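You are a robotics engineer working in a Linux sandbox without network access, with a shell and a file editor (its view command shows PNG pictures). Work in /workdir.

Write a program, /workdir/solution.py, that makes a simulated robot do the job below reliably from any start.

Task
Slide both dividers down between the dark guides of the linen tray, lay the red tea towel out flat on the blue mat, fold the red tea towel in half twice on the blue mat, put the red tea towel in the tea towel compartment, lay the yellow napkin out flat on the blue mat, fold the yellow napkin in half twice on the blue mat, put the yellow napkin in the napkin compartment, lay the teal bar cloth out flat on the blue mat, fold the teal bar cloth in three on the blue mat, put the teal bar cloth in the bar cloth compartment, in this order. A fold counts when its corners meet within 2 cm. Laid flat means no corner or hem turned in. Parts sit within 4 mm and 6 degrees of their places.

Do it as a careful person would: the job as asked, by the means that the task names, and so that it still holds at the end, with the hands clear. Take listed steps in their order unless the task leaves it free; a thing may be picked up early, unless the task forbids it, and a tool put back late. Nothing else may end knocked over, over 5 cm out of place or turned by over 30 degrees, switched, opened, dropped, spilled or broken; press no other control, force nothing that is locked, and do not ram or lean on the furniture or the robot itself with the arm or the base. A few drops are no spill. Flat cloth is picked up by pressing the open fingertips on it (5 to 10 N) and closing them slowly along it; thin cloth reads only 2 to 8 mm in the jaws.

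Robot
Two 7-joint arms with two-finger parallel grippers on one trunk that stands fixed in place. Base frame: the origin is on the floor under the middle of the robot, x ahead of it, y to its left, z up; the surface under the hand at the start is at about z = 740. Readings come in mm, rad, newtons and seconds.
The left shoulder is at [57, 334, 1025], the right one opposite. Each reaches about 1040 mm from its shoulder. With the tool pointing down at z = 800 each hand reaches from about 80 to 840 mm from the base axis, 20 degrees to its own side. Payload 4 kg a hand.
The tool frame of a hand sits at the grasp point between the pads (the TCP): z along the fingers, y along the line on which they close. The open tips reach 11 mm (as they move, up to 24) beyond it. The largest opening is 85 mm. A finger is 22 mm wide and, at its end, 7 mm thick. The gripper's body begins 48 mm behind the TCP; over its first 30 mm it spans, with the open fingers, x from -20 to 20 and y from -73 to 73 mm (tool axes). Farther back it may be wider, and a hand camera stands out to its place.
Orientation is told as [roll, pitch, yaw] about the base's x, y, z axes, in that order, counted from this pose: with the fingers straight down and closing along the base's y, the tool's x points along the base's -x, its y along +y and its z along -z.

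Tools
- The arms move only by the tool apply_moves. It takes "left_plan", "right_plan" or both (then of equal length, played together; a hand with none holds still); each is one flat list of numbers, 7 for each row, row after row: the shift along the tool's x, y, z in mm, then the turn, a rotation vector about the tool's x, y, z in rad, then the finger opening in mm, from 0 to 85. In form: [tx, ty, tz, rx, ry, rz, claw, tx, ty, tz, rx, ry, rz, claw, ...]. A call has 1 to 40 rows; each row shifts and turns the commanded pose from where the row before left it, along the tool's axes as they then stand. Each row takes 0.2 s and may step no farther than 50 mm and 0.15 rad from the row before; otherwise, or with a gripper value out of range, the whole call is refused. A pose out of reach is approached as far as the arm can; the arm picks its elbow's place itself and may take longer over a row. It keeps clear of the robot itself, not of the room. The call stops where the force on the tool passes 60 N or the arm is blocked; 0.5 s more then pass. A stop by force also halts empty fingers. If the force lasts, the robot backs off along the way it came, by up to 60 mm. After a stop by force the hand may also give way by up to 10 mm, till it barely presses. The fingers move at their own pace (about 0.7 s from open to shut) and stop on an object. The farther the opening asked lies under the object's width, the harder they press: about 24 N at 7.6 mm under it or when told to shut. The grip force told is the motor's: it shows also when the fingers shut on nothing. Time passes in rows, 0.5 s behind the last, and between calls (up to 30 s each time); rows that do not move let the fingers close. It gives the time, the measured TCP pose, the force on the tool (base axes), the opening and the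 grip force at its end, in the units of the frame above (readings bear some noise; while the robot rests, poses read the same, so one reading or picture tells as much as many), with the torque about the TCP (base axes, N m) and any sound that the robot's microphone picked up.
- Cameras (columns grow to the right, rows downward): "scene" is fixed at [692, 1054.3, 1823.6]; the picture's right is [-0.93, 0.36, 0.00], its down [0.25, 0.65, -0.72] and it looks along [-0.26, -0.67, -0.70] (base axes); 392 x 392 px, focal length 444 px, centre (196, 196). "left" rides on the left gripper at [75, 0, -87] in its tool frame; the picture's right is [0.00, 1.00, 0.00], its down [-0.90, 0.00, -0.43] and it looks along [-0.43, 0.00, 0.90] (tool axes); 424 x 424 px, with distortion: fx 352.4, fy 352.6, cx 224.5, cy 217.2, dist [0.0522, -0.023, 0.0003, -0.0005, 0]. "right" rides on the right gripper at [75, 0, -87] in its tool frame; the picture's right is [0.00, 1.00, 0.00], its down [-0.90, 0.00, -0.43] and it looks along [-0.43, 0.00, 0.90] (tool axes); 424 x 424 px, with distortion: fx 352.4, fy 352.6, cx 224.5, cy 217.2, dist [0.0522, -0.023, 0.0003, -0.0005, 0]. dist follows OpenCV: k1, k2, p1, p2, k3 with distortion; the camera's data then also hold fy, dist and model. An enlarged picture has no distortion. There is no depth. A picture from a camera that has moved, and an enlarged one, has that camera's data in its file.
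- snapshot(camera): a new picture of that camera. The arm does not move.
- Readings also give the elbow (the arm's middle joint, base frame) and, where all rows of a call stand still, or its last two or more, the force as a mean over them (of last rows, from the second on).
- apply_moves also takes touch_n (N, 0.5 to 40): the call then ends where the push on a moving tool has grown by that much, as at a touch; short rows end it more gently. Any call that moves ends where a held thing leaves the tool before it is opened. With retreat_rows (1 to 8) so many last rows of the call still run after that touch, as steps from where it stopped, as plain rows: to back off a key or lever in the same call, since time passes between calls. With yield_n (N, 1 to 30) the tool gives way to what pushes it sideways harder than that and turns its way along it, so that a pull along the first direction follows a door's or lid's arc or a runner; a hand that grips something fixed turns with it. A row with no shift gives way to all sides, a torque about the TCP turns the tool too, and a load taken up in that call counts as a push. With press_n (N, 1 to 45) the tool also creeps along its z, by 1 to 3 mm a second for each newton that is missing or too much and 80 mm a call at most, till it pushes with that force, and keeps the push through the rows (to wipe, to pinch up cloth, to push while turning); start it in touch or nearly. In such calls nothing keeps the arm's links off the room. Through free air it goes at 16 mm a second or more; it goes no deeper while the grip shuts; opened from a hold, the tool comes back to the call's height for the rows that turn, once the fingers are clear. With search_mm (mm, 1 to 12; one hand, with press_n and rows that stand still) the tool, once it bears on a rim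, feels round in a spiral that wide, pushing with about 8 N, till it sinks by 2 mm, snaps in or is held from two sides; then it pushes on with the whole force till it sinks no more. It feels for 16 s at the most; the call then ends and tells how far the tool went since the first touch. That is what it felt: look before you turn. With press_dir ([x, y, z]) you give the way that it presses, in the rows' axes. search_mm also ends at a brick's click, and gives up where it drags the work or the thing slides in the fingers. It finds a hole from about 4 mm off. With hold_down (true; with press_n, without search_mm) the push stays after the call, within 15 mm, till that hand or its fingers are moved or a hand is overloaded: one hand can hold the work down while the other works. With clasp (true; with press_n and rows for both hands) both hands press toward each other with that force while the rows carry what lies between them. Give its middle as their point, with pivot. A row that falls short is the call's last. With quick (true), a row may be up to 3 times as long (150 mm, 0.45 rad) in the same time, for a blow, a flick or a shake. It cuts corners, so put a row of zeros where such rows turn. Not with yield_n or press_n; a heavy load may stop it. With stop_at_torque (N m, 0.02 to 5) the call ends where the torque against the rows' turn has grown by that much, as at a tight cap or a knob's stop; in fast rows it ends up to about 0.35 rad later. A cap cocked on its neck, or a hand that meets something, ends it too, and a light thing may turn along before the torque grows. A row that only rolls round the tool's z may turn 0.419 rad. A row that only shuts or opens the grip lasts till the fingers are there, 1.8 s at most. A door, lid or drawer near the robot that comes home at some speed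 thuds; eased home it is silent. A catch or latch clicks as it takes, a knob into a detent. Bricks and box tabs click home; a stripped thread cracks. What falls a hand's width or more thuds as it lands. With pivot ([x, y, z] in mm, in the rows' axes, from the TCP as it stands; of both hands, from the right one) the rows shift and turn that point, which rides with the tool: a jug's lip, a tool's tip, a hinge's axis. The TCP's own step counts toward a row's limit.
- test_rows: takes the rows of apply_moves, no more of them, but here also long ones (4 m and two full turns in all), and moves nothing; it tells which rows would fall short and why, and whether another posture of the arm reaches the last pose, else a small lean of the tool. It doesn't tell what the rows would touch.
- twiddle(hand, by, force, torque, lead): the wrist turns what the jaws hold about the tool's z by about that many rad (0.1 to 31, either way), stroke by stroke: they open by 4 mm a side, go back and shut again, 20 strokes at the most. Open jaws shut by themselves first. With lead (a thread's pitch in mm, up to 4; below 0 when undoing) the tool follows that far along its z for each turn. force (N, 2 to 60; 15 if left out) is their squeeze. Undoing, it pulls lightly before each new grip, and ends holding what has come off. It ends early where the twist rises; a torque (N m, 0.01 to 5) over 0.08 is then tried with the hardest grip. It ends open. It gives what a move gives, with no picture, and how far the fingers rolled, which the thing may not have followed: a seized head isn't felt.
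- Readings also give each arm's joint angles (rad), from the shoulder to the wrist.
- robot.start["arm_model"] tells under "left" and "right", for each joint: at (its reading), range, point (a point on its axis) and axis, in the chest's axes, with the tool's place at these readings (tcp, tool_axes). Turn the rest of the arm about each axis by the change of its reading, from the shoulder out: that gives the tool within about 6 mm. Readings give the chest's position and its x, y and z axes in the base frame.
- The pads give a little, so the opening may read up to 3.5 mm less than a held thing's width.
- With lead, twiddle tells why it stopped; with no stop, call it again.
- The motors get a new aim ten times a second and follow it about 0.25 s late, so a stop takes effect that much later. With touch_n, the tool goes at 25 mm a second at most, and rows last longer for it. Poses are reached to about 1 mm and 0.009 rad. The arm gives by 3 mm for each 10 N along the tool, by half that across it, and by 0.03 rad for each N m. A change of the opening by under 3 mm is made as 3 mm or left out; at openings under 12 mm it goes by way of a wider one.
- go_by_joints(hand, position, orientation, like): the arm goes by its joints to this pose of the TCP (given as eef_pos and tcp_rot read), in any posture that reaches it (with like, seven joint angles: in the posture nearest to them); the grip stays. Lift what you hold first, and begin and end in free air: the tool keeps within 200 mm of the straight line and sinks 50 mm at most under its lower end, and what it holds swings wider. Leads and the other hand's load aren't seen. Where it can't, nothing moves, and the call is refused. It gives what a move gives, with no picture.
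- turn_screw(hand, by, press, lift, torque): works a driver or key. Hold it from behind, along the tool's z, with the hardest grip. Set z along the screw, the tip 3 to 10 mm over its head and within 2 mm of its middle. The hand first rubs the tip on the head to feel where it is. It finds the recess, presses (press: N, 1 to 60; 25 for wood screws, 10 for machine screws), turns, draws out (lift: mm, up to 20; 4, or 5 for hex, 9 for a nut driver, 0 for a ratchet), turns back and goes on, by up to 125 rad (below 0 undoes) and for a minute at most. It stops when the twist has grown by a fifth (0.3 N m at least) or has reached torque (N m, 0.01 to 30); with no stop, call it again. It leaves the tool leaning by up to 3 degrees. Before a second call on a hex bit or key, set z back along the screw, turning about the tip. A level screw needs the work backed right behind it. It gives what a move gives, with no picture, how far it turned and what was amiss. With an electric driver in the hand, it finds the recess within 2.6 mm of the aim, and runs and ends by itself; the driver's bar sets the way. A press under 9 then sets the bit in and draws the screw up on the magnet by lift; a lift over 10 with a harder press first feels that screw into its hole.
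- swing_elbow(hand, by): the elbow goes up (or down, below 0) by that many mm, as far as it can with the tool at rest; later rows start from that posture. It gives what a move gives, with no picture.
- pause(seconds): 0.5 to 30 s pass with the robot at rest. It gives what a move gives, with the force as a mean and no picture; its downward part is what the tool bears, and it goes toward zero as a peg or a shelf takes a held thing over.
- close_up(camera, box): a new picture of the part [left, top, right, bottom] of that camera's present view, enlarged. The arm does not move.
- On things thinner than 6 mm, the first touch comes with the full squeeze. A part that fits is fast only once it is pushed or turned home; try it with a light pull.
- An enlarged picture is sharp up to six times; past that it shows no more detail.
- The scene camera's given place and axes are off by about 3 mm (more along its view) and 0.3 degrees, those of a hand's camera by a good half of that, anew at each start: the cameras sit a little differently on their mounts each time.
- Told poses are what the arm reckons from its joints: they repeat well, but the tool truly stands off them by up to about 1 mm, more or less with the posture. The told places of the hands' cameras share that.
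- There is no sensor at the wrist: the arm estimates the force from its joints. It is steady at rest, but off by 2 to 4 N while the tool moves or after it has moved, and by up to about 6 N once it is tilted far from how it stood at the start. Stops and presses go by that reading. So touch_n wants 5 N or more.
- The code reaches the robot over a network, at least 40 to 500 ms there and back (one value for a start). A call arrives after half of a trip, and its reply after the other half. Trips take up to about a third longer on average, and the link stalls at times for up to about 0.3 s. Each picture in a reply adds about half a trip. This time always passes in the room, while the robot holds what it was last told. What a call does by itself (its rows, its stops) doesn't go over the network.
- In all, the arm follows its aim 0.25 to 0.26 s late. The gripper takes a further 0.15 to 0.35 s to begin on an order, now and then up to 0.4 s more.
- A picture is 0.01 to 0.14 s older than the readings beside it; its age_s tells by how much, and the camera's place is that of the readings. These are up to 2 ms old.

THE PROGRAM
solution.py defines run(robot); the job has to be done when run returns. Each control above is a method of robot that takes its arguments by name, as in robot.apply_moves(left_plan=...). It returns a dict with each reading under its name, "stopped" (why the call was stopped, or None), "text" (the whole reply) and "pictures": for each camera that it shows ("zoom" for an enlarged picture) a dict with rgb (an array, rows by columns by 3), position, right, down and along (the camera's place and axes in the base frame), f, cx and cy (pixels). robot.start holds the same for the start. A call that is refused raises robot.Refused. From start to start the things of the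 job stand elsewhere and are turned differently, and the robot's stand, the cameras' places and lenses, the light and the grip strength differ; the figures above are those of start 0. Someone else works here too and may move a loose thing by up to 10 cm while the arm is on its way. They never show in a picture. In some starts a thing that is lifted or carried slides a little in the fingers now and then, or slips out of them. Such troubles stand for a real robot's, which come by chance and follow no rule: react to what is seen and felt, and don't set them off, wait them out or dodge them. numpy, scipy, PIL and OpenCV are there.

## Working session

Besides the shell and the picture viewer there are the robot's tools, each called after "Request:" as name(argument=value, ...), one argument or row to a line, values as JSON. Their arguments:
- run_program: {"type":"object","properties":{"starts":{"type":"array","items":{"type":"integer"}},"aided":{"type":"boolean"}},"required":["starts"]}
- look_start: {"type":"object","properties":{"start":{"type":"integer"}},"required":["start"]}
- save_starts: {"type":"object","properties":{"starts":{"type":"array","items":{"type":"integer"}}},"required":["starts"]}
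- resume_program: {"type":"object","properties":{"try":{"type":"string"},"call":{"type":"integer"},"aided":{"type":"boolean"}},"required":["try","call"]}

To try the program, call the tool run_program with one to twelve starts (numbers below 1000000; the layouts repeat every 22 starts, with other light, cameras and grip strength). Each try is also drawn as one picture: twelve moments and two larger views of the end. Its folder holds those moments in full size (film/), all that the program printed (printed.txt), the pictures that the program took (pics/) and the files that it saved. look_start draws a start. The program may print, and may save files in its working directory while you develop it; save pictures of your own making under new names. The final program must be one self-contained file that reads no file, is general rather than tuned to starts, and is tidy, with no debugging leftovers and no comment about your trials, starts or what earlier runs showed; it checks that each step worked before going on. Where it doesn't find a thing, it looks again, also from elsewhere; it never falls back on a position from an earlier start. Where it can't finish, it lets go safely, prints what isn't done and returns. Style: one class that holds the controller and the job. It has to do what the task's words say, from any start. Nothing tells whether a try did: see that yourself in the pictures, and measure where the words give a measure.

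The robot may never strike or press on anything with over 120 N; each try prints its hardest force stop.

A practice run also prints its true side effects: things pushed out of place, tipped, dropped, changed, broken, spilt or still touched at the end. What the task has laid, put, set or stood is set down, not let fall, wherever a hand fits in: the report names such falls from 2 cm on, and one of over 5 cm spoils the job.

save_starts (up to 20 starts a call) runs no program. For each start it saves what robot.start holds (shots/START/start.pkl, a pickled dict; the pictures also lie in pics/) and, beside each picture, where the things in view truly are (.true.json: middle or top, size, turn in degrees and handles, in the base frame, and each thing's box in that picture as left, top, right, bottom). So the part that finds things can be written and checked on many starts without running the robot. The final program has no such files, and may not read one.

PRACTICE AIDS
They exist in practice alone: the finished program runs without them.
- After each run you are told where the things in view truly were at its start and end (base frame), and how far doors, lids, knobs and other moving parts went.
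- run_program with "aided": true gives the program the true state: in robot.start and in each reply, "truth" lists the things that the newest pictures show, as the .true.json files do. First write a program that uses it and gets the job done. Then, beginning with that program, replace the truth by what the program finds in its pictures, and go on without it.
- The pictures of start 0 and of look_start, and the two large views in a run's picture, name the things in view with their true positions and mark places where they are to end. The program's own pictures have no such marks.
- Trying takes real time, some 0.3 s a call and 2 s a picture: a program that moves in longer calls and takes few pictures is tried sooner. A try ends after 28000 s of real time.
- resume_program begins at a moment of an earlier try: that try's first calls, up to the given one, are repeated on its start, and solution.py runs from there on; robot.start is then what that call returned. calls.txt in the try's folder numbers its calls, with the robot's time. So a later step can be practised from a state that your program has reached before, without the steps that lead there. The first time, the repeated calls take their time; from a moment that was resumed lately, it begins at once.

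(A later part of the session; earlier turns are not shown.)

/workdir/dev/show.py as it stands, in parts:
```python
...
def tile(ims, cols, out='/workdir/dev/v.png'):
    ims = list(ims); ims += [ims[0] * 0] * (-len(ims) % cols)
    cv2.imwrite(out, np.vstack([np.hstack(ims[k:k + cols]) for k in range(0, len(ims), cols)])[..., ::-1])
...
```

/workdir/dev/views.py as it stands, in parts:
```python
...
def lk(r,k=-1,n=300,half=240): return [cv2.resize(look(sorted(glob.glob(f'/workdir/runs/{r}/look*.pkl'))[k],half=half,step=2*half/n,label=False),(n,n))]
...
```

```bash
cd /workdir; cat dev/show.py dev/views.py dev/air_res.sh dev/res.sh
```

```text
import sys, glob, pickle, os
sys.path.insert(0, '/workdir/dev')
import numpy as np, cv2
import job
from job import *
def load(f):
    d = pickle.load(open(f, 'rb')); d['pic']['tint'] = tint_of(d['pic']['rgb']); return d
def top(pic, middle, half=220, z=744., step=1.0):
    P = grid(middle, half, step)
    u = project(pic, np.dstack([P, np.full(P.shape[:2], z)])).astype(np.float32) - .5
    im = cv2.remap(pic['rgb'], u, None, cv2.INTER_LINEAR)
    im = np.clip(im * 1.35, 0, 255).astype(np.uint8)
    return im, lambda p: (int(round((p[1] - P[0, 0, 1]) / step)), int(round((p[0] - P[0, 0, 0]) / step)))
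def shot(d, n): return load(glob.glob(f'{d}/shot{n:03d}_*.pkl')[0])
def look(f, half=220, step=1.25, label=True):
    L = pickle.load(open(f, 'rb')); d = os.path.dirname(f); sh = L['shape']
    im, px = top(shot(d, L['shots'][0])['pic'], sh['middle'], half, step=step)
    for p in sh['outline'][::5]: cv2.circle(im, px(p), 0, (255, 255, 255))
    for c in sh.get('corners', []):
        cv2.circle(im, px(c['tip']), 2, (0, 255, 0), -1); x, y = px(c['tip'] - 26 * c['inward'])
        h = c.get('height')
        if label: cv2.putText(im, f"{np.degrees(c['angle']):.0f} h{'-' if h is None else int(h)}", (x - 20, y + 3), 0, .36, (0, 255, 0))
    if L['truth']:
        for j, p in enumerate(L['truth']['own_corners']):
            cv2.circle(im, px(p), 5, (255, 0, 255), 1); cv2.putText(im, str(j), (px(p)[0] + 5, px(p)[1]), 0, .36, (255, 120, 255))
    cv2.putText(im, f"{os.path.basename(d)} {os.path.basename(f)[4:7]} {L['truth'] and L['truth']['lies_open']}", (3, 12), 0, .4, (255, 255, 0))
    return im
def tile(ims, cols, out='/workdir/dev/v.png'):
    ims = list(ims); ims += [ims[0] * 0] * (-len(ims) % cols)
    cv2.imwrite(out, np.vstack([np.hstack(ims[k:k + cols]) for k in range(0, len(ims), cols)])[..., ::-1])
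if __name__ == '__main__':
    tile([look(f, step=float(sys.argv[2])) for f in sys.argv[3:]], int(sys.argv[1]))
import sys; sys.path.insert(0,'/workdir/dev')
from show import *
def views(run, colour, first=0, last=99, n=300):
    ims=[]
    for f in sorted(glob.glob(f'/workdir/runs/{run}/view*.pkl'))[first:last]:
        d=shot(f'/workdir/runs/{run}',int(f[-7:-4])); pic=d['pic']; eye,tips=pickle.load(open(f,'rb'))
        im=np.clip(pic['rgb']*1.5,0,255).astype(np.uint8).copy()
        for t in tips:
            u=project(pic,eye+t).astype(int)
            for k in (1,2): cv2.line(im,tuple(map(int,u[0])),tuple(map(int,u[k])),(0,255,0),1)
        for t in d['truth'] or []:
            if colour in t['name']:
                for p in t['own_corners']: cv2.circle(im,tuple(map(int,project(pic,np.array(p)))),4,(255,0,255),1)
        ims.append(cv2.resize(im[::-1,::-1][40:400,32:392],(n,n),interpolation=cv2.INTER_AREA))
    return ims
def pe(r,ks,n=300): return [cv2.resize(cv2.imread(f'/workdir/runs/{r}/peek{k:02d}.png')[:424,:,::-1],(n,n),interpolation=cv2.INTER_AREA) for k in ks]
def lk(r,k=-1,n=300,half=240): return [cv2.resize(look(sorted(glob.glob(f'/workdir/runs/{r}/look*.pkl'))[k],half=half,step=2*half/n,label=False),(n,n))]
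def last_lay(r, n=240):
    P=sorted(glob.glob(f'/workdir/runs/{r}/peek*.png')); im=[cv2.imread(f)[...,::-1] for f in P[-3:]]
    R=lambda a: cv2.resize(a,(n,n),interpolation=cv2.INTER_AREA)
    return [R(im[0]),R(im[1][:424]),R(im[1][424:]),R(im[2])]+lk(r,n=n)
#!/bin/bash
cd /workdir; for r in runs/$1_*; do echo == $r; grep -E 'RES|EXC|stopp|REFUS|reach|\] < (take_corner|trace_hem|lay_out)|\] > (give_up|trace_hem|hang_up)' $r/log.txt | grep -v -e "was asked" -e "RES tip" -e "touch_n" | sed -E 's/ \(0\.[0-9]+, [0-9.]+, \[\[.*//; s/^\[ *([0-9]+) +[0-9]+ +[0-9]+\]/\1/; s/> hang_up.*/> hang_up/; s/\[[0-9., ]+\] [0-9]+ ([0-9.-]+)$/\1/' | cut -c1-${2:-200} | awk '/RES slid/{printf "%s@%s ", $4, $5; next} {print}' | sed 's/ RES / /' ; done
#!/bin/bash
cd /workdir; for r in runs/$1_*; do echo == $r; grep -E "${2:-RES|EXC|cost|stopp|REFUS|turn|reach}" $r/log.txt | grep -v "was asked" | sed -E 's/ \(0\.[0-9]+, [0-9.]+, \[\[.*//; s/^\[ *([0-9]+) +[0-9]+ +[0-9]+\]/\1/; s/ hems .* misfit/ mf/' | cut -c1-${3:-170}; done
```

```bash
cd /workdir; for r in runs/056_*; do echo == $r; grep -E '  Q |RES laid' $r/log.txt | sed -E 's/^\[ *([0-9]+) +([0-9]+) +[0-9]+\]/\1 \2/' | cut -c1-190; done
```

```text
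== runs/056_start72
79 128   Q [[352, 108], [481, 113], [504, 265], [420, 285]] sides [189. 128. 154.  86.] misfit 12.9 blunt [ 9.7  3.7 12.3  2.5]
79 128 RES laid False (0.18, 809.0, [[478, 192, 743], [384, 106, 747], [402, 146, 750], [423, 288, 743]])
207 468   Q [[445, 97], [579, -66], [593, 462], [377, 324]] sides [237. 211. 529. 256.] misfit 27.3 blunt [ 8.6 27.7 18.6  2.5]
207 468 RES laid False (0.6, 759.0, [[591, 444, 757], [353, 311, 743], [541, -37, 743], [408, 115, 743]])
== runs/056_start73
100 204   Q [[352, 160], [371, -108], [624, -103], [624, 169]] sides [272. 268. 253. 272.] misfit 12.0 blunt [1.8 0.5 7.6 4. ]
100 204 RES laid False (0.94, 754.0, [[349, 159, 743], [624, 166, 743], [638, -86, 743], [368, -110, 743]])
166 345   Q [[348, 160], [368, -114], [623, -99], [621, 171]] sides [273. 275. 256. 270.] misfit 13.5 blunt [3.4 4.1 4.1 3.6]
166 345 RES laid False (0.96, 754.0, [[638, -89, 743], [368, -112, 743], [346, 157, 743], [621, 169, 743]])
== runs/056_start74
112 223   Q [[296, 140], [340, -106], [578, -69], [545, 171]] sides [251. 250. 242. 242.] misfit 4.0 blunt [3.5 2.1 4.8 1.4]
112 223 RES laid True (1.0, 751.0, [[582, -61, 745], [544, 172, 745], [299, 140, 745], [341, -106, 745]])
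123 246   Q [[416, 158], [325, -90], [575, -78], [556, 167]] sides [141. 263. 251. 246.] misfit 18.8 blunt [ 0.7 26.1  7.9  2.1]
134 264   Q [[315, -69], [450, -88], [457, 156], [391, 156]] sides [237. 136. 244.  66.] misfit 9.0 blunt [12.3  3.6  3.1  2.2]
== runs/056_start75
131 320   Q [[339, 90], [457, -51], [521, 60], [460, 141]] sides [132. 184. 129. 101.] misfit 19.5 blunt [ 6.9 27.8 15.3 11.1]
131 320 RES laid False (0.18, 801.0, [[408, 59, 774], [413, 31, 766], [469, -10, 743], [371, 73, 743]])
== runs/056_start76
77 187   Q [[337, 40], [373, -231], [633, -209], [613, 56]] sides [276. 274. 260. 266.] misfit 20.9 blunt [ 5.7 27.6  4.4  0.4]
77 187 RES laid False (0.95, 757.0, [[641, -200, 743], [405, -200, 743], [339, 40, 743], [615, 58, 743]])
142 309   Q [[458, -77], [425, -224], [584, -191], [574, -103]] sides [118. 151. 163.  88.] misfit 14.9 blunt [ 5.2 19.9  8.1  7.9]
142 309 RES laid False (0.24, 802.0, [[434, -181, 744], [496, -113, 748], [507, -194, 759], [456, -180, 763]])
== runs/056_start77
81 201   Q [[308, 135], [349, -110], [582, -79], [558, 163]] sides [251. 249. 235. 243.] misfit 9.4 blunt [3.5 2.  6.5 1.2]
81 201 RES laid False (1.0, 752.0, [[557, 163, 745], [590, -69, 748], [348, -111, 748], [310, 134, 745]])
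168 405   Q [[357, 161], [386, -87], [632, -62], [608, 179]] sides [251. 249. 247. 242.] misfit 3.7 blunt [3.4 1.2 2.7 1.7]
168 405 RES laid False (1.0, 750.0, [[359, 160, 745], [386, -88, 745], [632, -59, 744], [606, 179, 745]])
== runs/056_start78
68 169   Q [[390, 20], [418, -124], [582, -57], [445, 78]] sides [ 80. 147. 177. 193.] misfit 23.0 blunt [ 9.  15.  37.1  2.5]
68 169 RES laid False (0.21, 827.0, [[448, 71, 743], [414, 72, 823], [406, 50, 743], [495, -50, 743]])
159 441   Q [[307, 200], [353, -210], [618, -178], [573, 227]] sides [268. 412. 267. 407.] misfit 7.4 blunt [2.2 4.7 8.2 1.9]
159 441 RES laid False (0.97, 756.0, [[304, 201, 744], [579, 230, 743], [614, -174, 756], [352, -208, 743]])
== runs/056_start79
87 150   Q [[380, -129], [437, -219], [514, -187], [503, -56]] sides [143. 106.  84. 132.] misfit 16.1 blunt [19.6  7.9  2.5 14.5]
87 150 RES laid False (0.19, 807.0, [[431, -85, 744], [428, -129, 743], [438, -171, 742], [464, -114, 743]])
148 253   Q [[389, -214], [487, -185], [494, -100], [329, -87]] sides [141. 101.  85. 166.] misfit 15.9 blunt [ 8.5  9.1  4.6 23.2]
148 253 RES laid False (0.21, 793.0, [[431, -97, 743], [407, -138, 744], [490, -92, 765], [446, -130, 754]])
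202 362   Q [[337, -196], [453, -252], [552, -210], [398, -103]] sides [111. 130. 107. 188.] misfit 17.7 blunt [16.3 14.  29.4  4.6]
202 362 RES laid False (0.22, 796.0, [[412, -162, 743], [472, -185, 758], [471, -140, 744], [430, -171, 757]])
== runs/056_start80
85 153   Q [[351, -13], [402, -186], [551, -180], [416, -21]] sides [ 66. 180. 150. 208.] misfit 24.6 blunt [31.2  0.1 19.   6.4]
85 153 RES laid False (0.31, 789.0, [[481, -104, 745], [392, -39, 749], [434, -180, 745], [533, -177, 745]])
144 287   Q [[331, 12], [444, -207], [659, -112], [560, 103]] sides [247. 246. 234. 237.] misfit 5.9 blunt [9.  3.6 1.6 0.4]
144 287 RES laid False (0.98, 757.0, [[450, -211, 747], [338, 9, 757], [562, 107, 748], [658, -111, 750]])
== runs/056_start81
91 164   Q [[383, -145], [505, -182], [552, -94], [466, 33]] sides [197. 128. 100. 154.] misfit 24.7 blunt [ 1.2  6.6  3.  37.1]
91 164 RES laid False (0.19, 812.0, [[439, -110, 743], [514, -55, 745], [391, -123, 743], [401, -99, 763]])
156 271   Q [[379, -76], [401, -218], [579, -92], [490, -34]] sides [119. 144. 218. 106.] misfit 19.7 blunt [16.9 15.   6.8 11. ]
156 271 RES laid False (0.19, 796.0, [[433, -106, 743], [380, -100, 749], [455, -73, 743], [510, -115, 743]])
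221 384   Q [[342, -115], [438, -229], [558, -132], [415, 1]] sides [137. 149. 154. 195.] misfit 29.6 blunt [ 4.5 36.7 14.4 14.5]
221 384 RES laid False (0.24, 808.0, [[485, -158, 743], [432, -170, 745], [376, -95, 743], [447, -28, 753]])
== runs/056_start82
115 220   Q [[327, -73], [583, -79], [611, 166], [340, 201]] sides [274. 256. 247. 273.] misfit 13.1 blunt [ 4.4 14.3  6.8  4.8]
115 220 RES laid False (0.9, 769.0, [[343, 198, 743], [329, -70, 744], [600, -61, 743], [609, 160, 745]])
181 361   Q [[294, 171], [329, -101], [590, -73], [566, 196]] sides [273. 274. 263. 270.] misfit 6.1 blunt [1.9 2.6 7.2 1. ]
181 361 RES laid True (0.97, 751.0, [[294, 171, 743], [329, -101, 744], [597, -63, 750], [567, 197, 743]])
193 382   Q [[299, -74], [427, -78], [437, 197], [299, 200]] sides [274. 129. 275. 138.] misfit 2.9 blunt [3.9 3.1 3.2 1.8]
211 419   Q [[303, 54], [297, -89], [455, -80], [442, 60]] sides [140. 143. 159. 140.] misfit 18.4 blunt [ 1.8 13.8 20.3  1.5]
== runs/056_start83
85 165   Q [[348, -149], [482, -265], [475, 17], [383, -49]] sides [106. 178. 283. 113.] misfit 24.9 blunt [ 0.6 45.6 22.7  5.1]
85 165 RES laid False (0.37, 789.0, [[422, -124, 745], [431, -36, 748], [387, -148, 746], [488, -217, 745]])
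168 370   Q [[337, 19], [433, -208], [662, -119], [570, 104]] sides [248. 246. 247. 242.] misfit 3.4 blunt [4.4 2.5 3.9 0. ]
168 370 RES laid False (1.0, 749.0, [[572, 106, 745], [341, 18, 745], [437, -210, 745], [662, -116, 743]])
```

```bash
cd /workdir; cat > /tmp/a.py <<'E'
import sys; sys.path.insert(0,'/workdir/dev')
from views import *
ims=[]
for r,k in (('73',0),('73',1),('76',0),('77',0),('77',1),('78',1),('80',1),('82',0),('82',1),('83',1),('74',0),('72',1)):
    ims+=lk('056_start'+r,k,n=330,half=240)
tile(ims,4)
E
python3 /tmp/a.py; grep -E 'RES (down|taut)' runs/056_start{73,74,76,77,78,80,82,83}/log.txt | sed -E 's/runs.056_//; s/log.txt:\[ *([0-9]+) +([0-9]+) +[0-9]+\]/ \1/' | cut -c1-200
```

```text
start73/ 89 RES taut 210.14 l w1.8 c1 [9, 0, -24] r w1.8 c2 [17, -1, -16]
start73/ 93 RES taut 212.22 l w1.8 c1 [9, 0, -23] r w1.8 c2 [17, 0, -15]
start73/ 95 RES down l w1.8 c1 [9, -1, -24] r w1.8 c2 [17, -1, -15] (0.9, 777.0, [[348, 159, 743], [609, 168, 773], [615, -61, 777], [368, -110, 743]])
start73/ 155 RES taut 208.68 l w1.8 c3 [11, 0, -24] r w1.8 c0 [16, 0, -15]
start73/ 159 RES taut 207.54 l w1.8 c3 [11, 0, -24] r w1.8 c0 [16, 0, -15]
start73/ 161 RES down l w1.8 c3 [11, 0, -24] r w1.8 c0 [17, -1, -15] (0.91, 778.0, [[615, -61, 778], [368, -112, 743], [346, 157, 743], [609, 167, 773]])
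start74/ 101 RES taut 196.09 l w2.8 c1 [19, 0, -10] r w2.8 c0 [14, 0, -17]
start74/ 105 RES taut 191.20 l w2.8 c1 [19, 0, -11] r w2.8 c0 [14, 0, -17]
start74/ 107 RES down l w2.8 c1 [18, 0, -11] r w2.8 c0 [15, -1, -18] (0.94, 777.0, [[549, -41, 777], [537, 173, 761], [299, 140, 745], [342, -106, 745]])
start76/ 66 RES taut 222.07 l w1.5 c3 [2, 1, -18] r w1.5 c0 [18, 1, -1]
start76/ 70 RES taut 220.36 l w1.5 c3 [10, 0, -12] r w1.5 c0 [17, 0, -1]
start76/ 72 RES down l w1.5 c3 [9, 0, -12] r w1.5 c0 [18, 0, -1] (0.89, 771.0, [[608, -156, 769], [405, -200, 743], [337, 40, 743], [603, 68, 764]])
start77/ 69 RES taut 191.98 l w2.3 c0 [10, 0, -17] r w2.9 c1 [21, 0, -20]
start77/ 74 RES taut 194.17 l w2.3 c0 [10, -1, -17] r w2.9 c1 [21, 0, -20]
start77/ 76 RES down l w2.3 c0 [10, -1, -17] r w2.9 c1 [22, -1, -21] (0.91, 781.0, [[543, 174, 768], [554, -38, 781], [349, -111, 748], [310, 134, 745]])
start77/ 156 RES taut 169.22 l w4.4 c3 [22, 1, -15] r w2.9 c2 [15, 0, -15]
start77/ 161 RES taut 173.53 l w4.4 c3 [23, 1, -15] r w2.9 c2 [14, 0, -15]
start77/ 163 RES down l w4.4 c3 [22, 1, -14] r w2.9 c2 [14, 1, -17] (0.88, 779.0, [[338, 186, 745], [336, -63, 745], [550, -29, 775], [540, 174, 761]])
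start78/ 147 RES taut 371.20 l w2.0 c1 [18, 0, -11] r w1.6 c2 [9, 1, -44]
start78/ 152 RES taut 388.97 l w2.0 c1 [16, 0, -14] r w1.6 c2 [7, 2, -44]
start78/ 154 RES down l w2.0 c1 [16, 0, -14] r w1.6 c2 [9, 1, -44] (0.88, 800.0, [[308, 199, 744], [563, 220, 777], [573, -178, 795], [351, -213, 743]])
start80/ 133 RES taut 193.81 l w3.6 c2 [12, 1, -12] r w2.9 c3 [24, -1, -15]
start80/ 137 RES taut 193.25 l w3.6 c2 [10, 0, -9] r w2.9 c3 [24, 0, -14]
start80/ 139 RES down l w3.6 c2 [12, 1, -7] r w2.9 c3 [24, -1, -15] (0.83, 781.0, [[393, -190, 747], [316, 45, 757], [537, 118, 762], [552, -84, 781]])
start82/ 103 RES taut 232.51 l w1.4 c3 [-4, 31, 18] r w2.2 c2 [35, 28, -12]
start82/ 108 RES taut 244.86 l w1.1 c3 [-25, 42, 4] r w1.4 c2 [33, 28, -18]
start82/ 110 RES down l w1.1 c3 [-22, 40, -3] r w1.4 c2 [28, 28, -22] (0.84, 785.0, [[342, 198, 743], [329, -71, 744], [593, -57, 768], [587, 163, 743]])
start82/ 170 RES taut 218.07 l w1.4 c3 [20, 0, -19] r w1.4 c2 [21, 0, -5]
start82/ 174 RES taut 216.85 l w1.4 c3 [20, -1, -18] r w1.4 c2 [20, 0, -5]
start82/ 176 RES down l w1.4 c3 [20, 0, -18] r w1.4 c2 [21, 1, -6] (0.87, 773.0, [[294, 171, 743], [329, -101, 744], [560, -36, 772], [554, 196, 766]])
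start83/ 157 RES taut 192.16 l w4.2 c0 [0, 0, -21] r w2.7 c3 [24, 1, -14]
start83/ 161 RES taut 191.21 l w3.4 c0 [-1, 0, -22] r w2.7 c3 [24, 1, -16]
start83/ 163 RES down l w3.4 c0 [-2, 0, -22] r w2.7 c3 [24, 1, -15] (0.83, 780.0, [[548, 111, 777], [322, 53, 745], [381, -188, 745], [553, -84, 780]])
```

View /workdir/dev/v.png

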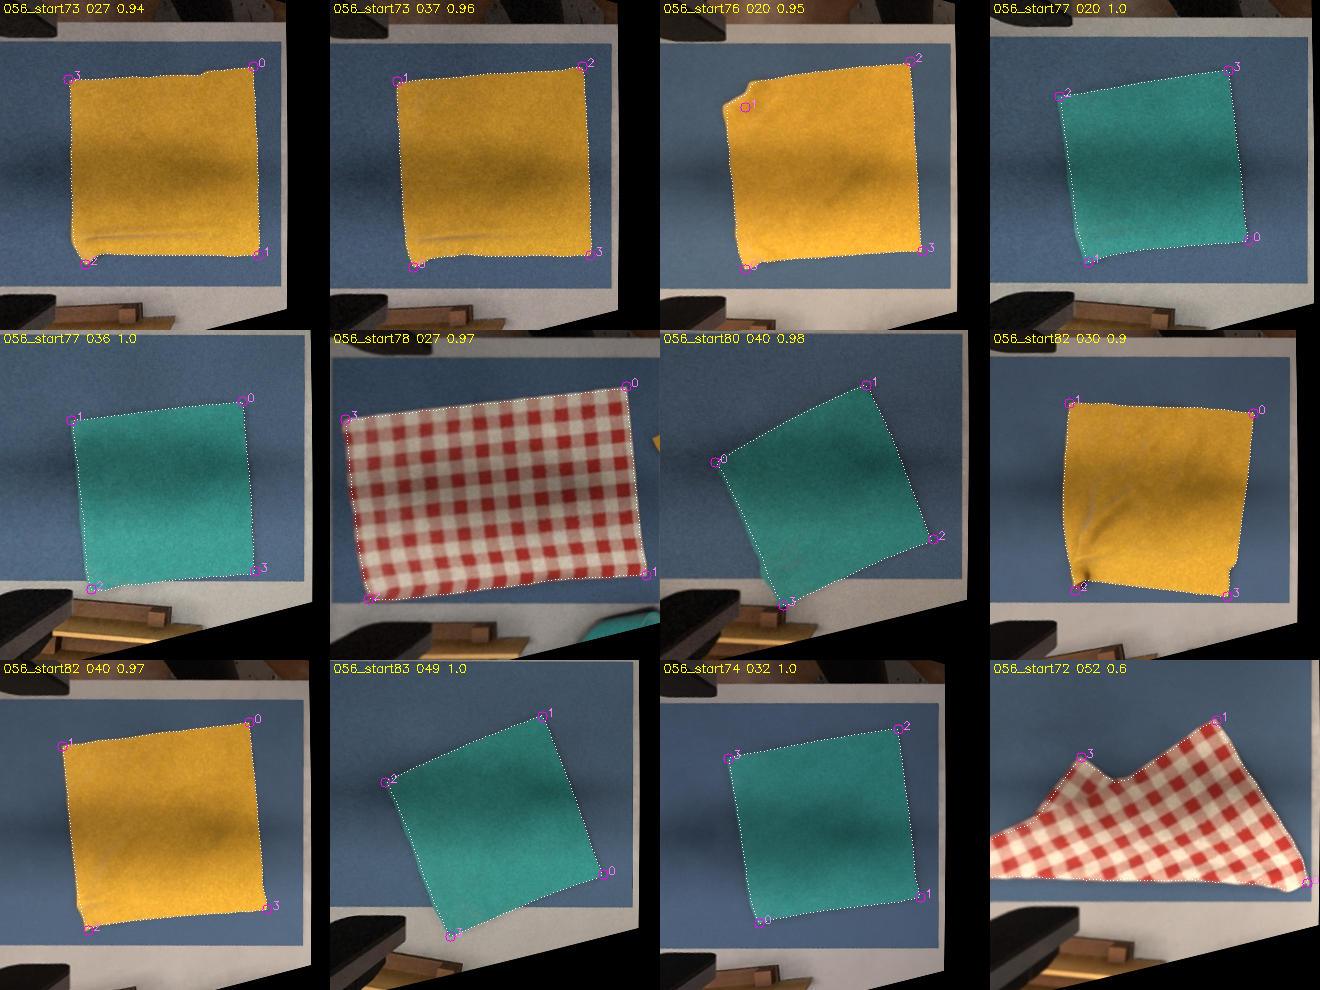

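```bash
cd /workdir; sed -n '/RES laid True/,$p' runs/056_start82/log.txt | cut -c1-230 | sed -E 's/ j\[[^]]*\]//g' | head -90; ls runs/056_start82 runs/056_start82/pics | head -120 | tr '\n' ' '
```

```text
[181   361 1117] RES laid True (0.97, 751.0, [[294, 171, 743], [329, -101, 744], [597, -63, 750], [567, 197, 743]])
[181   361 1117] > lift_in_half [[ 294.21  171.3 ]
 [ 328.55 -100.63]
 [ 589.7   -73.3 ]
 [ 566.46  195.92]] [1. 0.]
[181   361 1117] > pinch {left: [431.71 170.68 742.     4.82   0.     0.  ], right: [457.75 -74.04 742.    -4.61   0.     0.  ]} 56
[182   364 1118]     . apply 7  l[430 171 827] w56.5 F[-0.6 -0.6 -0.9] r[457 -74 827] w56.2 F[-0.7 -1.1 -1.3]
[183   365 1119]     . apply 1  l[432 171 794] w56.5 F[ 0.1  0.4 -0.2] r[458 -74 794] w56.2 F[-0.5 -1.1 -1.1]
[184   366 1120]     . apply 6 {'touch_n': 7} l[432 170 769] w56.5 F[ 1.  -0.7  1. ] r[458 -74 769] w56.2 F[ 0.6 -1.1 -0.2]
[185   371 1130]     . apply 16 {'press_n': 10} l[433 169 767] w2.2 F[-0.1  0.6 10.5] r[459 -73 767] w2.2 F[-0.2  0.3 11.3]
[186   372 1133]     . apply 1  l[432 169 797] w2.2 F[-0.1  0.  -2. ] r[458 -75 795] w2.2 F[-0.1 -0.9 -0.5]
[186   372 1133] < pinch True
[187   374 1141]     . apply 8  l[250 184 910] w2.2 F[-0.2 -1.2 -0.3] r[252 -63 912] w2.2 F[ 0.6 -0.3 -1.1]
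[188   377 1149]     . apply 9  l[417 184 773] w2.2 F[ 0.4 -0.6 -0.6] r[417 -62 774] w2.2 F[ 0.  -1.4 -0.6]
[189   378 1157]     . apply 1  l[417 183 774] w24.1 F[ 0.1  0.  -0.3] r[417 -62 773] w24.1 F[-0.1 -1.4  0.3]
[190   379 1167]     . apply 2  l[417 184 834] w24.1 F[ 0.2 -0.3  0.4] r[417 -62 834] w24.1 F[ 0.8  0.2 -0.1]
[190   379 1167] > look_at_mat yellow
[191   382 1171]     . apply 7  l[ 440  139 1097] w85.3 F[-0.5 -0.6  0.3] r[ 440 -118 1097] w85.0 F[ 0.5 -0.1 -0.3]
[193   382 1173]   T (0.49, 754.0, [[299, 199, 744], [301, -73, 746], [303, -73, 743], [299, 197, 743]])
[193   382 1173]   Q [[299, -74], [427, -78], [437, 197], [299, 200]] sides [274. 129. 275. 138.] misfit 2.9 blunt [3.9 3.1 3.2 1.8]
[193   382 1173] RES 1 [[299, 199, 744], [301, -73, 746], [303, -73, 743], [299, 197, 743]] top 754.0 open 0.49 [2. 2. 2. 2.]
[193   382 1173] > fold_end_over [[298.86 -74.32]
 [427.48 -78.36]
 [437.08 196.79]
 [298.86 199.81]] [1. 0.]
[193   382 1173] > scoop left [[437.08 196.79]
 [298.86 199.81]
 [427.48 -78.36]
 [298.86 -74.32]] 52
[194   386 1177]     . apply 18  l[457 271 871] w51.8 F[-0.9 -1.  -0.6] r[421 129 836] w51.8 F[ 0.7 -0.4 -0.8]
[194   386 1177] > pinch {right: [421.82 132.12 762.    -4.73  -0.    -0.15]} 40 {right: [-1.    0.02]} [8.00, -0.17, 20, 0, -0.00, -0.20]
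[195   388 1179]     . apply 3  l[457 271 871] w51.8 F[-0.3 -2.   0.4] r[422 128 833] w40.0 F[ 0.1 -0.5 -1. ]
[196   389 1180]     . apply 1  r[422 129 797] w39.6 F[ 0.1 -0.1  0.2]
[197   391 1181]     . apply 5 {'touch_n': 7} r[423 128 773] w39.6 F[ 0.  -0.9  0.3]
[198   394 1192]     . apply 13 {'press_n': 10} r[405 130 768] w2.2 F[ 0.8 -2.5 10.1]
[199   396 1198]     . apply 2  r[410 123 781] w2.2 F[-0.4 -1.4 -1.2]
[199   396 1198] < pinch True
[200   398 1205]     . apply 6  l[454 176 782] w51.8 F[ 1.4  0.2 -0.3]
[201   400 1214]     . apply 9  l[350 178 783] w51.8 F[ 0.9 -1.3 -0.8]
[202   401 1217]     . apply 1  r[417 125 769] w2.2 F[-1.   0.   3.2]
[203   403 1226]     . apply 8  l[351 195 763] w2.2 F[-0.5 -1.1  0.1]
[204   405 1232]     . apply 1  r[417 124 768] w40.0 F[ 1.  -0.9  1.4]
[205   409 1246]     . apply 17  r[ 398 -400 1067] w40.0 F[ 0.6  0.1 -1.1]
[205   409 1246] < scoop True
[206   413 1264]     . apply 16  l[351 -65 782] w2.2 F[-0.2 -0.4 -0.6]
[207   414 1270]     . apply 1  l[351 -65 782] w50.0 F[ 0.2 -0.3 -1. ]
[208   416 1273]     . apply 2  l[351 -65 843] w50.0 F[ 0.5  0.5 -1.5]
[208   416 1273] > look_at_mat yellow
[209   419 1276]     . apply 14  l[ 439  140 1098] w85.0 F[-0.7  0.6 -1. ] r[ 440 -119 1095] w85.0 F[ 1.4 -0.3 -0.7]
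[211   419 1277]   T (0.28, 761.0, [[310, -91, 743], [321, -73, 744], [320, -71, 743], [296, -75, 744]])
[211   419 1277]   Q [[303, 54], [297, -89], [455, -80], [442, 60]] sides [140. 143. 159. 140.] misfit 18.4 blunt [ 1.8 13.8 20.3  1.5]
[211   419 1277] RES 2 [[310, -91, 743], [321, -73, 744], [320, -71, 743], [296, -75, 744]] top 761.0 open 0.28 25.0
[211   419 1277] > carry yellow [[302.63  54.07]
 [296.63 -89.22]
 [455.18 -80.24]
 [442.31  59.58]] [1. 0.]
[211   419 1277] > scoop right [[455.18 -80.24]
 [296.63 -89.22]
 [442.31  59.58]
 [302.63  54.07]] 46
[212   424 1281]     . apply 18  l[438 -12 835] w56.2 F[-0.9 -1.7  0.3] r[ 476 -152  872] w56.2 F[-0.7 -1.   0.7]
[212   424 1281] > pinch {left: [433.24 -16.41 762.     4.74   0.2    0.16]} 46 {left: [-1.   -0.06]} [7.99, 0.45, 20, 0, -0.20, 0.19]
[213   425 1282]     . apply 3  l[438 -12 831] w46.1 F[ 0.2 -0.6  0. ] r[ 476 -152  873] w56.2 F[-0.6 -1.2  0.3]
[214   426 1283]     . apply 1  l[438 -13 798] w46.1 F[ 0.  -1.1 -2.2]
[215   428 1284]     . apply 6 {'touch_n': 7} l[438 -13 772] w46.1 F[ 0.8 -0.1  0.7]
[216   431 1294]     . apply 14 {'press_n': 10} l[419 -14 769] w7.6 F[ 4.4 -0.3  9.1]
[217   432 1300]     . apply 3  l[418  -9 784] w2.5 F[ 1.3 -0.7 -1.3]
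[217   432 1300] < pinch True
[218   434 1306]     . apply 6  r[472 -58 784] w56.2 F[-0.6 -2.3  0.1]
[219   437 1317]     . apply 11  r[342 -66 784] w56.2 F[ 0.3 -2.2 -0.6]
[220   438 1323]     . apply 1  l[424 -10 772] w2.5 F[-0.4 -2.2  6.3]
[221   440 1336]     . apply 8  r[342 -83 763] w2.2 F[ 0.5 -1.4  2.8]
[222   443 1348]     . apply 1  l[424 -10 773] w46.1 F[-0.4 -1.  -0.3]
[223   447 1366]     . apply 14  l[ 399  411 1062] w46.1 F[-0.4  0.  -0.5]
[223   447 1366] < scoop True
[223   447 1366] cost 0.0 [array([342.38, -37.8 , 801.31,  -3.12,  -0.04,  -1.  ]), array([344.39,   9.61, 926.63,  -3.12,  -0.03,  -0.7 ]), array([ 466.33, -304.48,  926.63,   -3.08,    0.  ,   -0.7 ]), array([ 466.33, -311.48,  
[224   451 1386]     . apply 19  r[ 465 -322  944] w2.2 F[ 0.  -1.8 -0.5]
[225   454 1399]     . apply 10  r[ 467 -419  776] w2.2 F[-0.3 -0.7  0. ]
[226   455 1405]     . apply 1  r[ 467 -416  780] w39.2 F[-2.   1.9  8. ]
[227   456 1409]     . apply 2  r[ 467 -418  837] w40.0 F[-0.5 -1.2 -1. ]
[228   461 1414]     . apply 18  l[ 398  412 1062] w46.1 F[ 0.4 -0.1 -1.2] r[ 495 -440  966] w85.3 F[ 0.4 -1.1 -0.7]
[229   461 1415] PK view (0.28, 796.0, [[442, -412, 749], [407, -169, 743], [397, -162, 743], [430, -397, 750]]) 46.1 85.3
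[229   461 1415] RES put [[442, -412, 749], [407, -169, 743], [397, -162, 743], [430, -397, 750]] 254.0 254.0
runs/056_start82: calls.txt film film.png log.txt look030.pkl look040.pkl look042.pkl look044.pkl peek01.png peek02.png peek03.png peek04.png peek05.png peek06.png peek07.png peek08.png peek09.png peek10.png peek11.png peek12.png peek13.png pics printed.txt shot001_find_mat.pkl shot002_find_mat.pkl shot003_find_mat.pkl shot004_find_mat.pkl shot005_find_mat.pkl shot006_find_mat.pkl shot007_find_mat.pkl shot008_find_mat.pkl shot009_find_mat.pkl shot010_find_mat.pkl shot011_find_mat.pkl shot012_find_cloth.pkl shot013_find_cloth.pkl shot014_take_corner.pkl shot015_take_corner.pkl shot016_take_corner.pkl shot017_take_corner.pkl shot018_take_corner.pkl shot019_take_corner.pkl shot020_take_corner.pkl shot021_take_corner.pkl shot022_take_corner.pkl shot023_take_corner.pkl shot024_take_corner.pkl shot025_take_corner.pkl shot026_take_corner.pkl shot027_take_corner.pkl shot028_take_corner.pkl shot029_look_at_mat.pkl shot030_look_at_mat.pkl shot031_take_corner.pkl shot032_take_corner.pkl shot033_take_corner.pkl shot034_take_corner.pkl shot035_take_corner.pkl shot036_take_corner.pkl shot037_take_corner.pkl shot038_take_corner.pkl shot039_look_at_mat.pkl shot040_look_at_mat.pkl shot041_look_at_mat.pkl shot042_look_at_mat.pkl shot043_look_at_mat.pkl shot044_look_at_mat.pkl solution.py state.pkl view014.pkl view015.pkl view016.pkl view017.pkl view018.pkl view019.pkl view020.pkl view021.pkl view022.pkl view023.pkl view024.pkl view025.pkl view026.pkl view027.pkl view028.pkl view031.pkl view032.pkl view033.pkl view034.pkl view035.pkl view036.pkl view037.pkl view038.pkl  runs/056_start82/pics: 000_left.json 000_left.png 000_right.json 000_right.png 000_scene.json 000_scene.png 004_scene.json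 004_scene.png 005_left.json 005_left.png 006_right.json 006_right.png 018_left.json 018_left.png 019_right.json 019_right.png 021_left.json 021_left.png 022_right.json 022_right.png 025_left.json 025_left.png 026_right.json 026_right.png 029_left.json 
```

```bash
cd /workdir; cat > /tmp/a.py <<'E'
import sys; sys.path.insert(0,'/workdir/dev')
from views import *
ims=[]
for r,k in (('82',1),('82',2),('82',3),('74',0),('74',1),('74',2)):
    ims+=lk('056_start'+r,k,n=420,half=190)
tile(ims,3)
E
python3 /tmp/a.py
```

```text
(no output)
```

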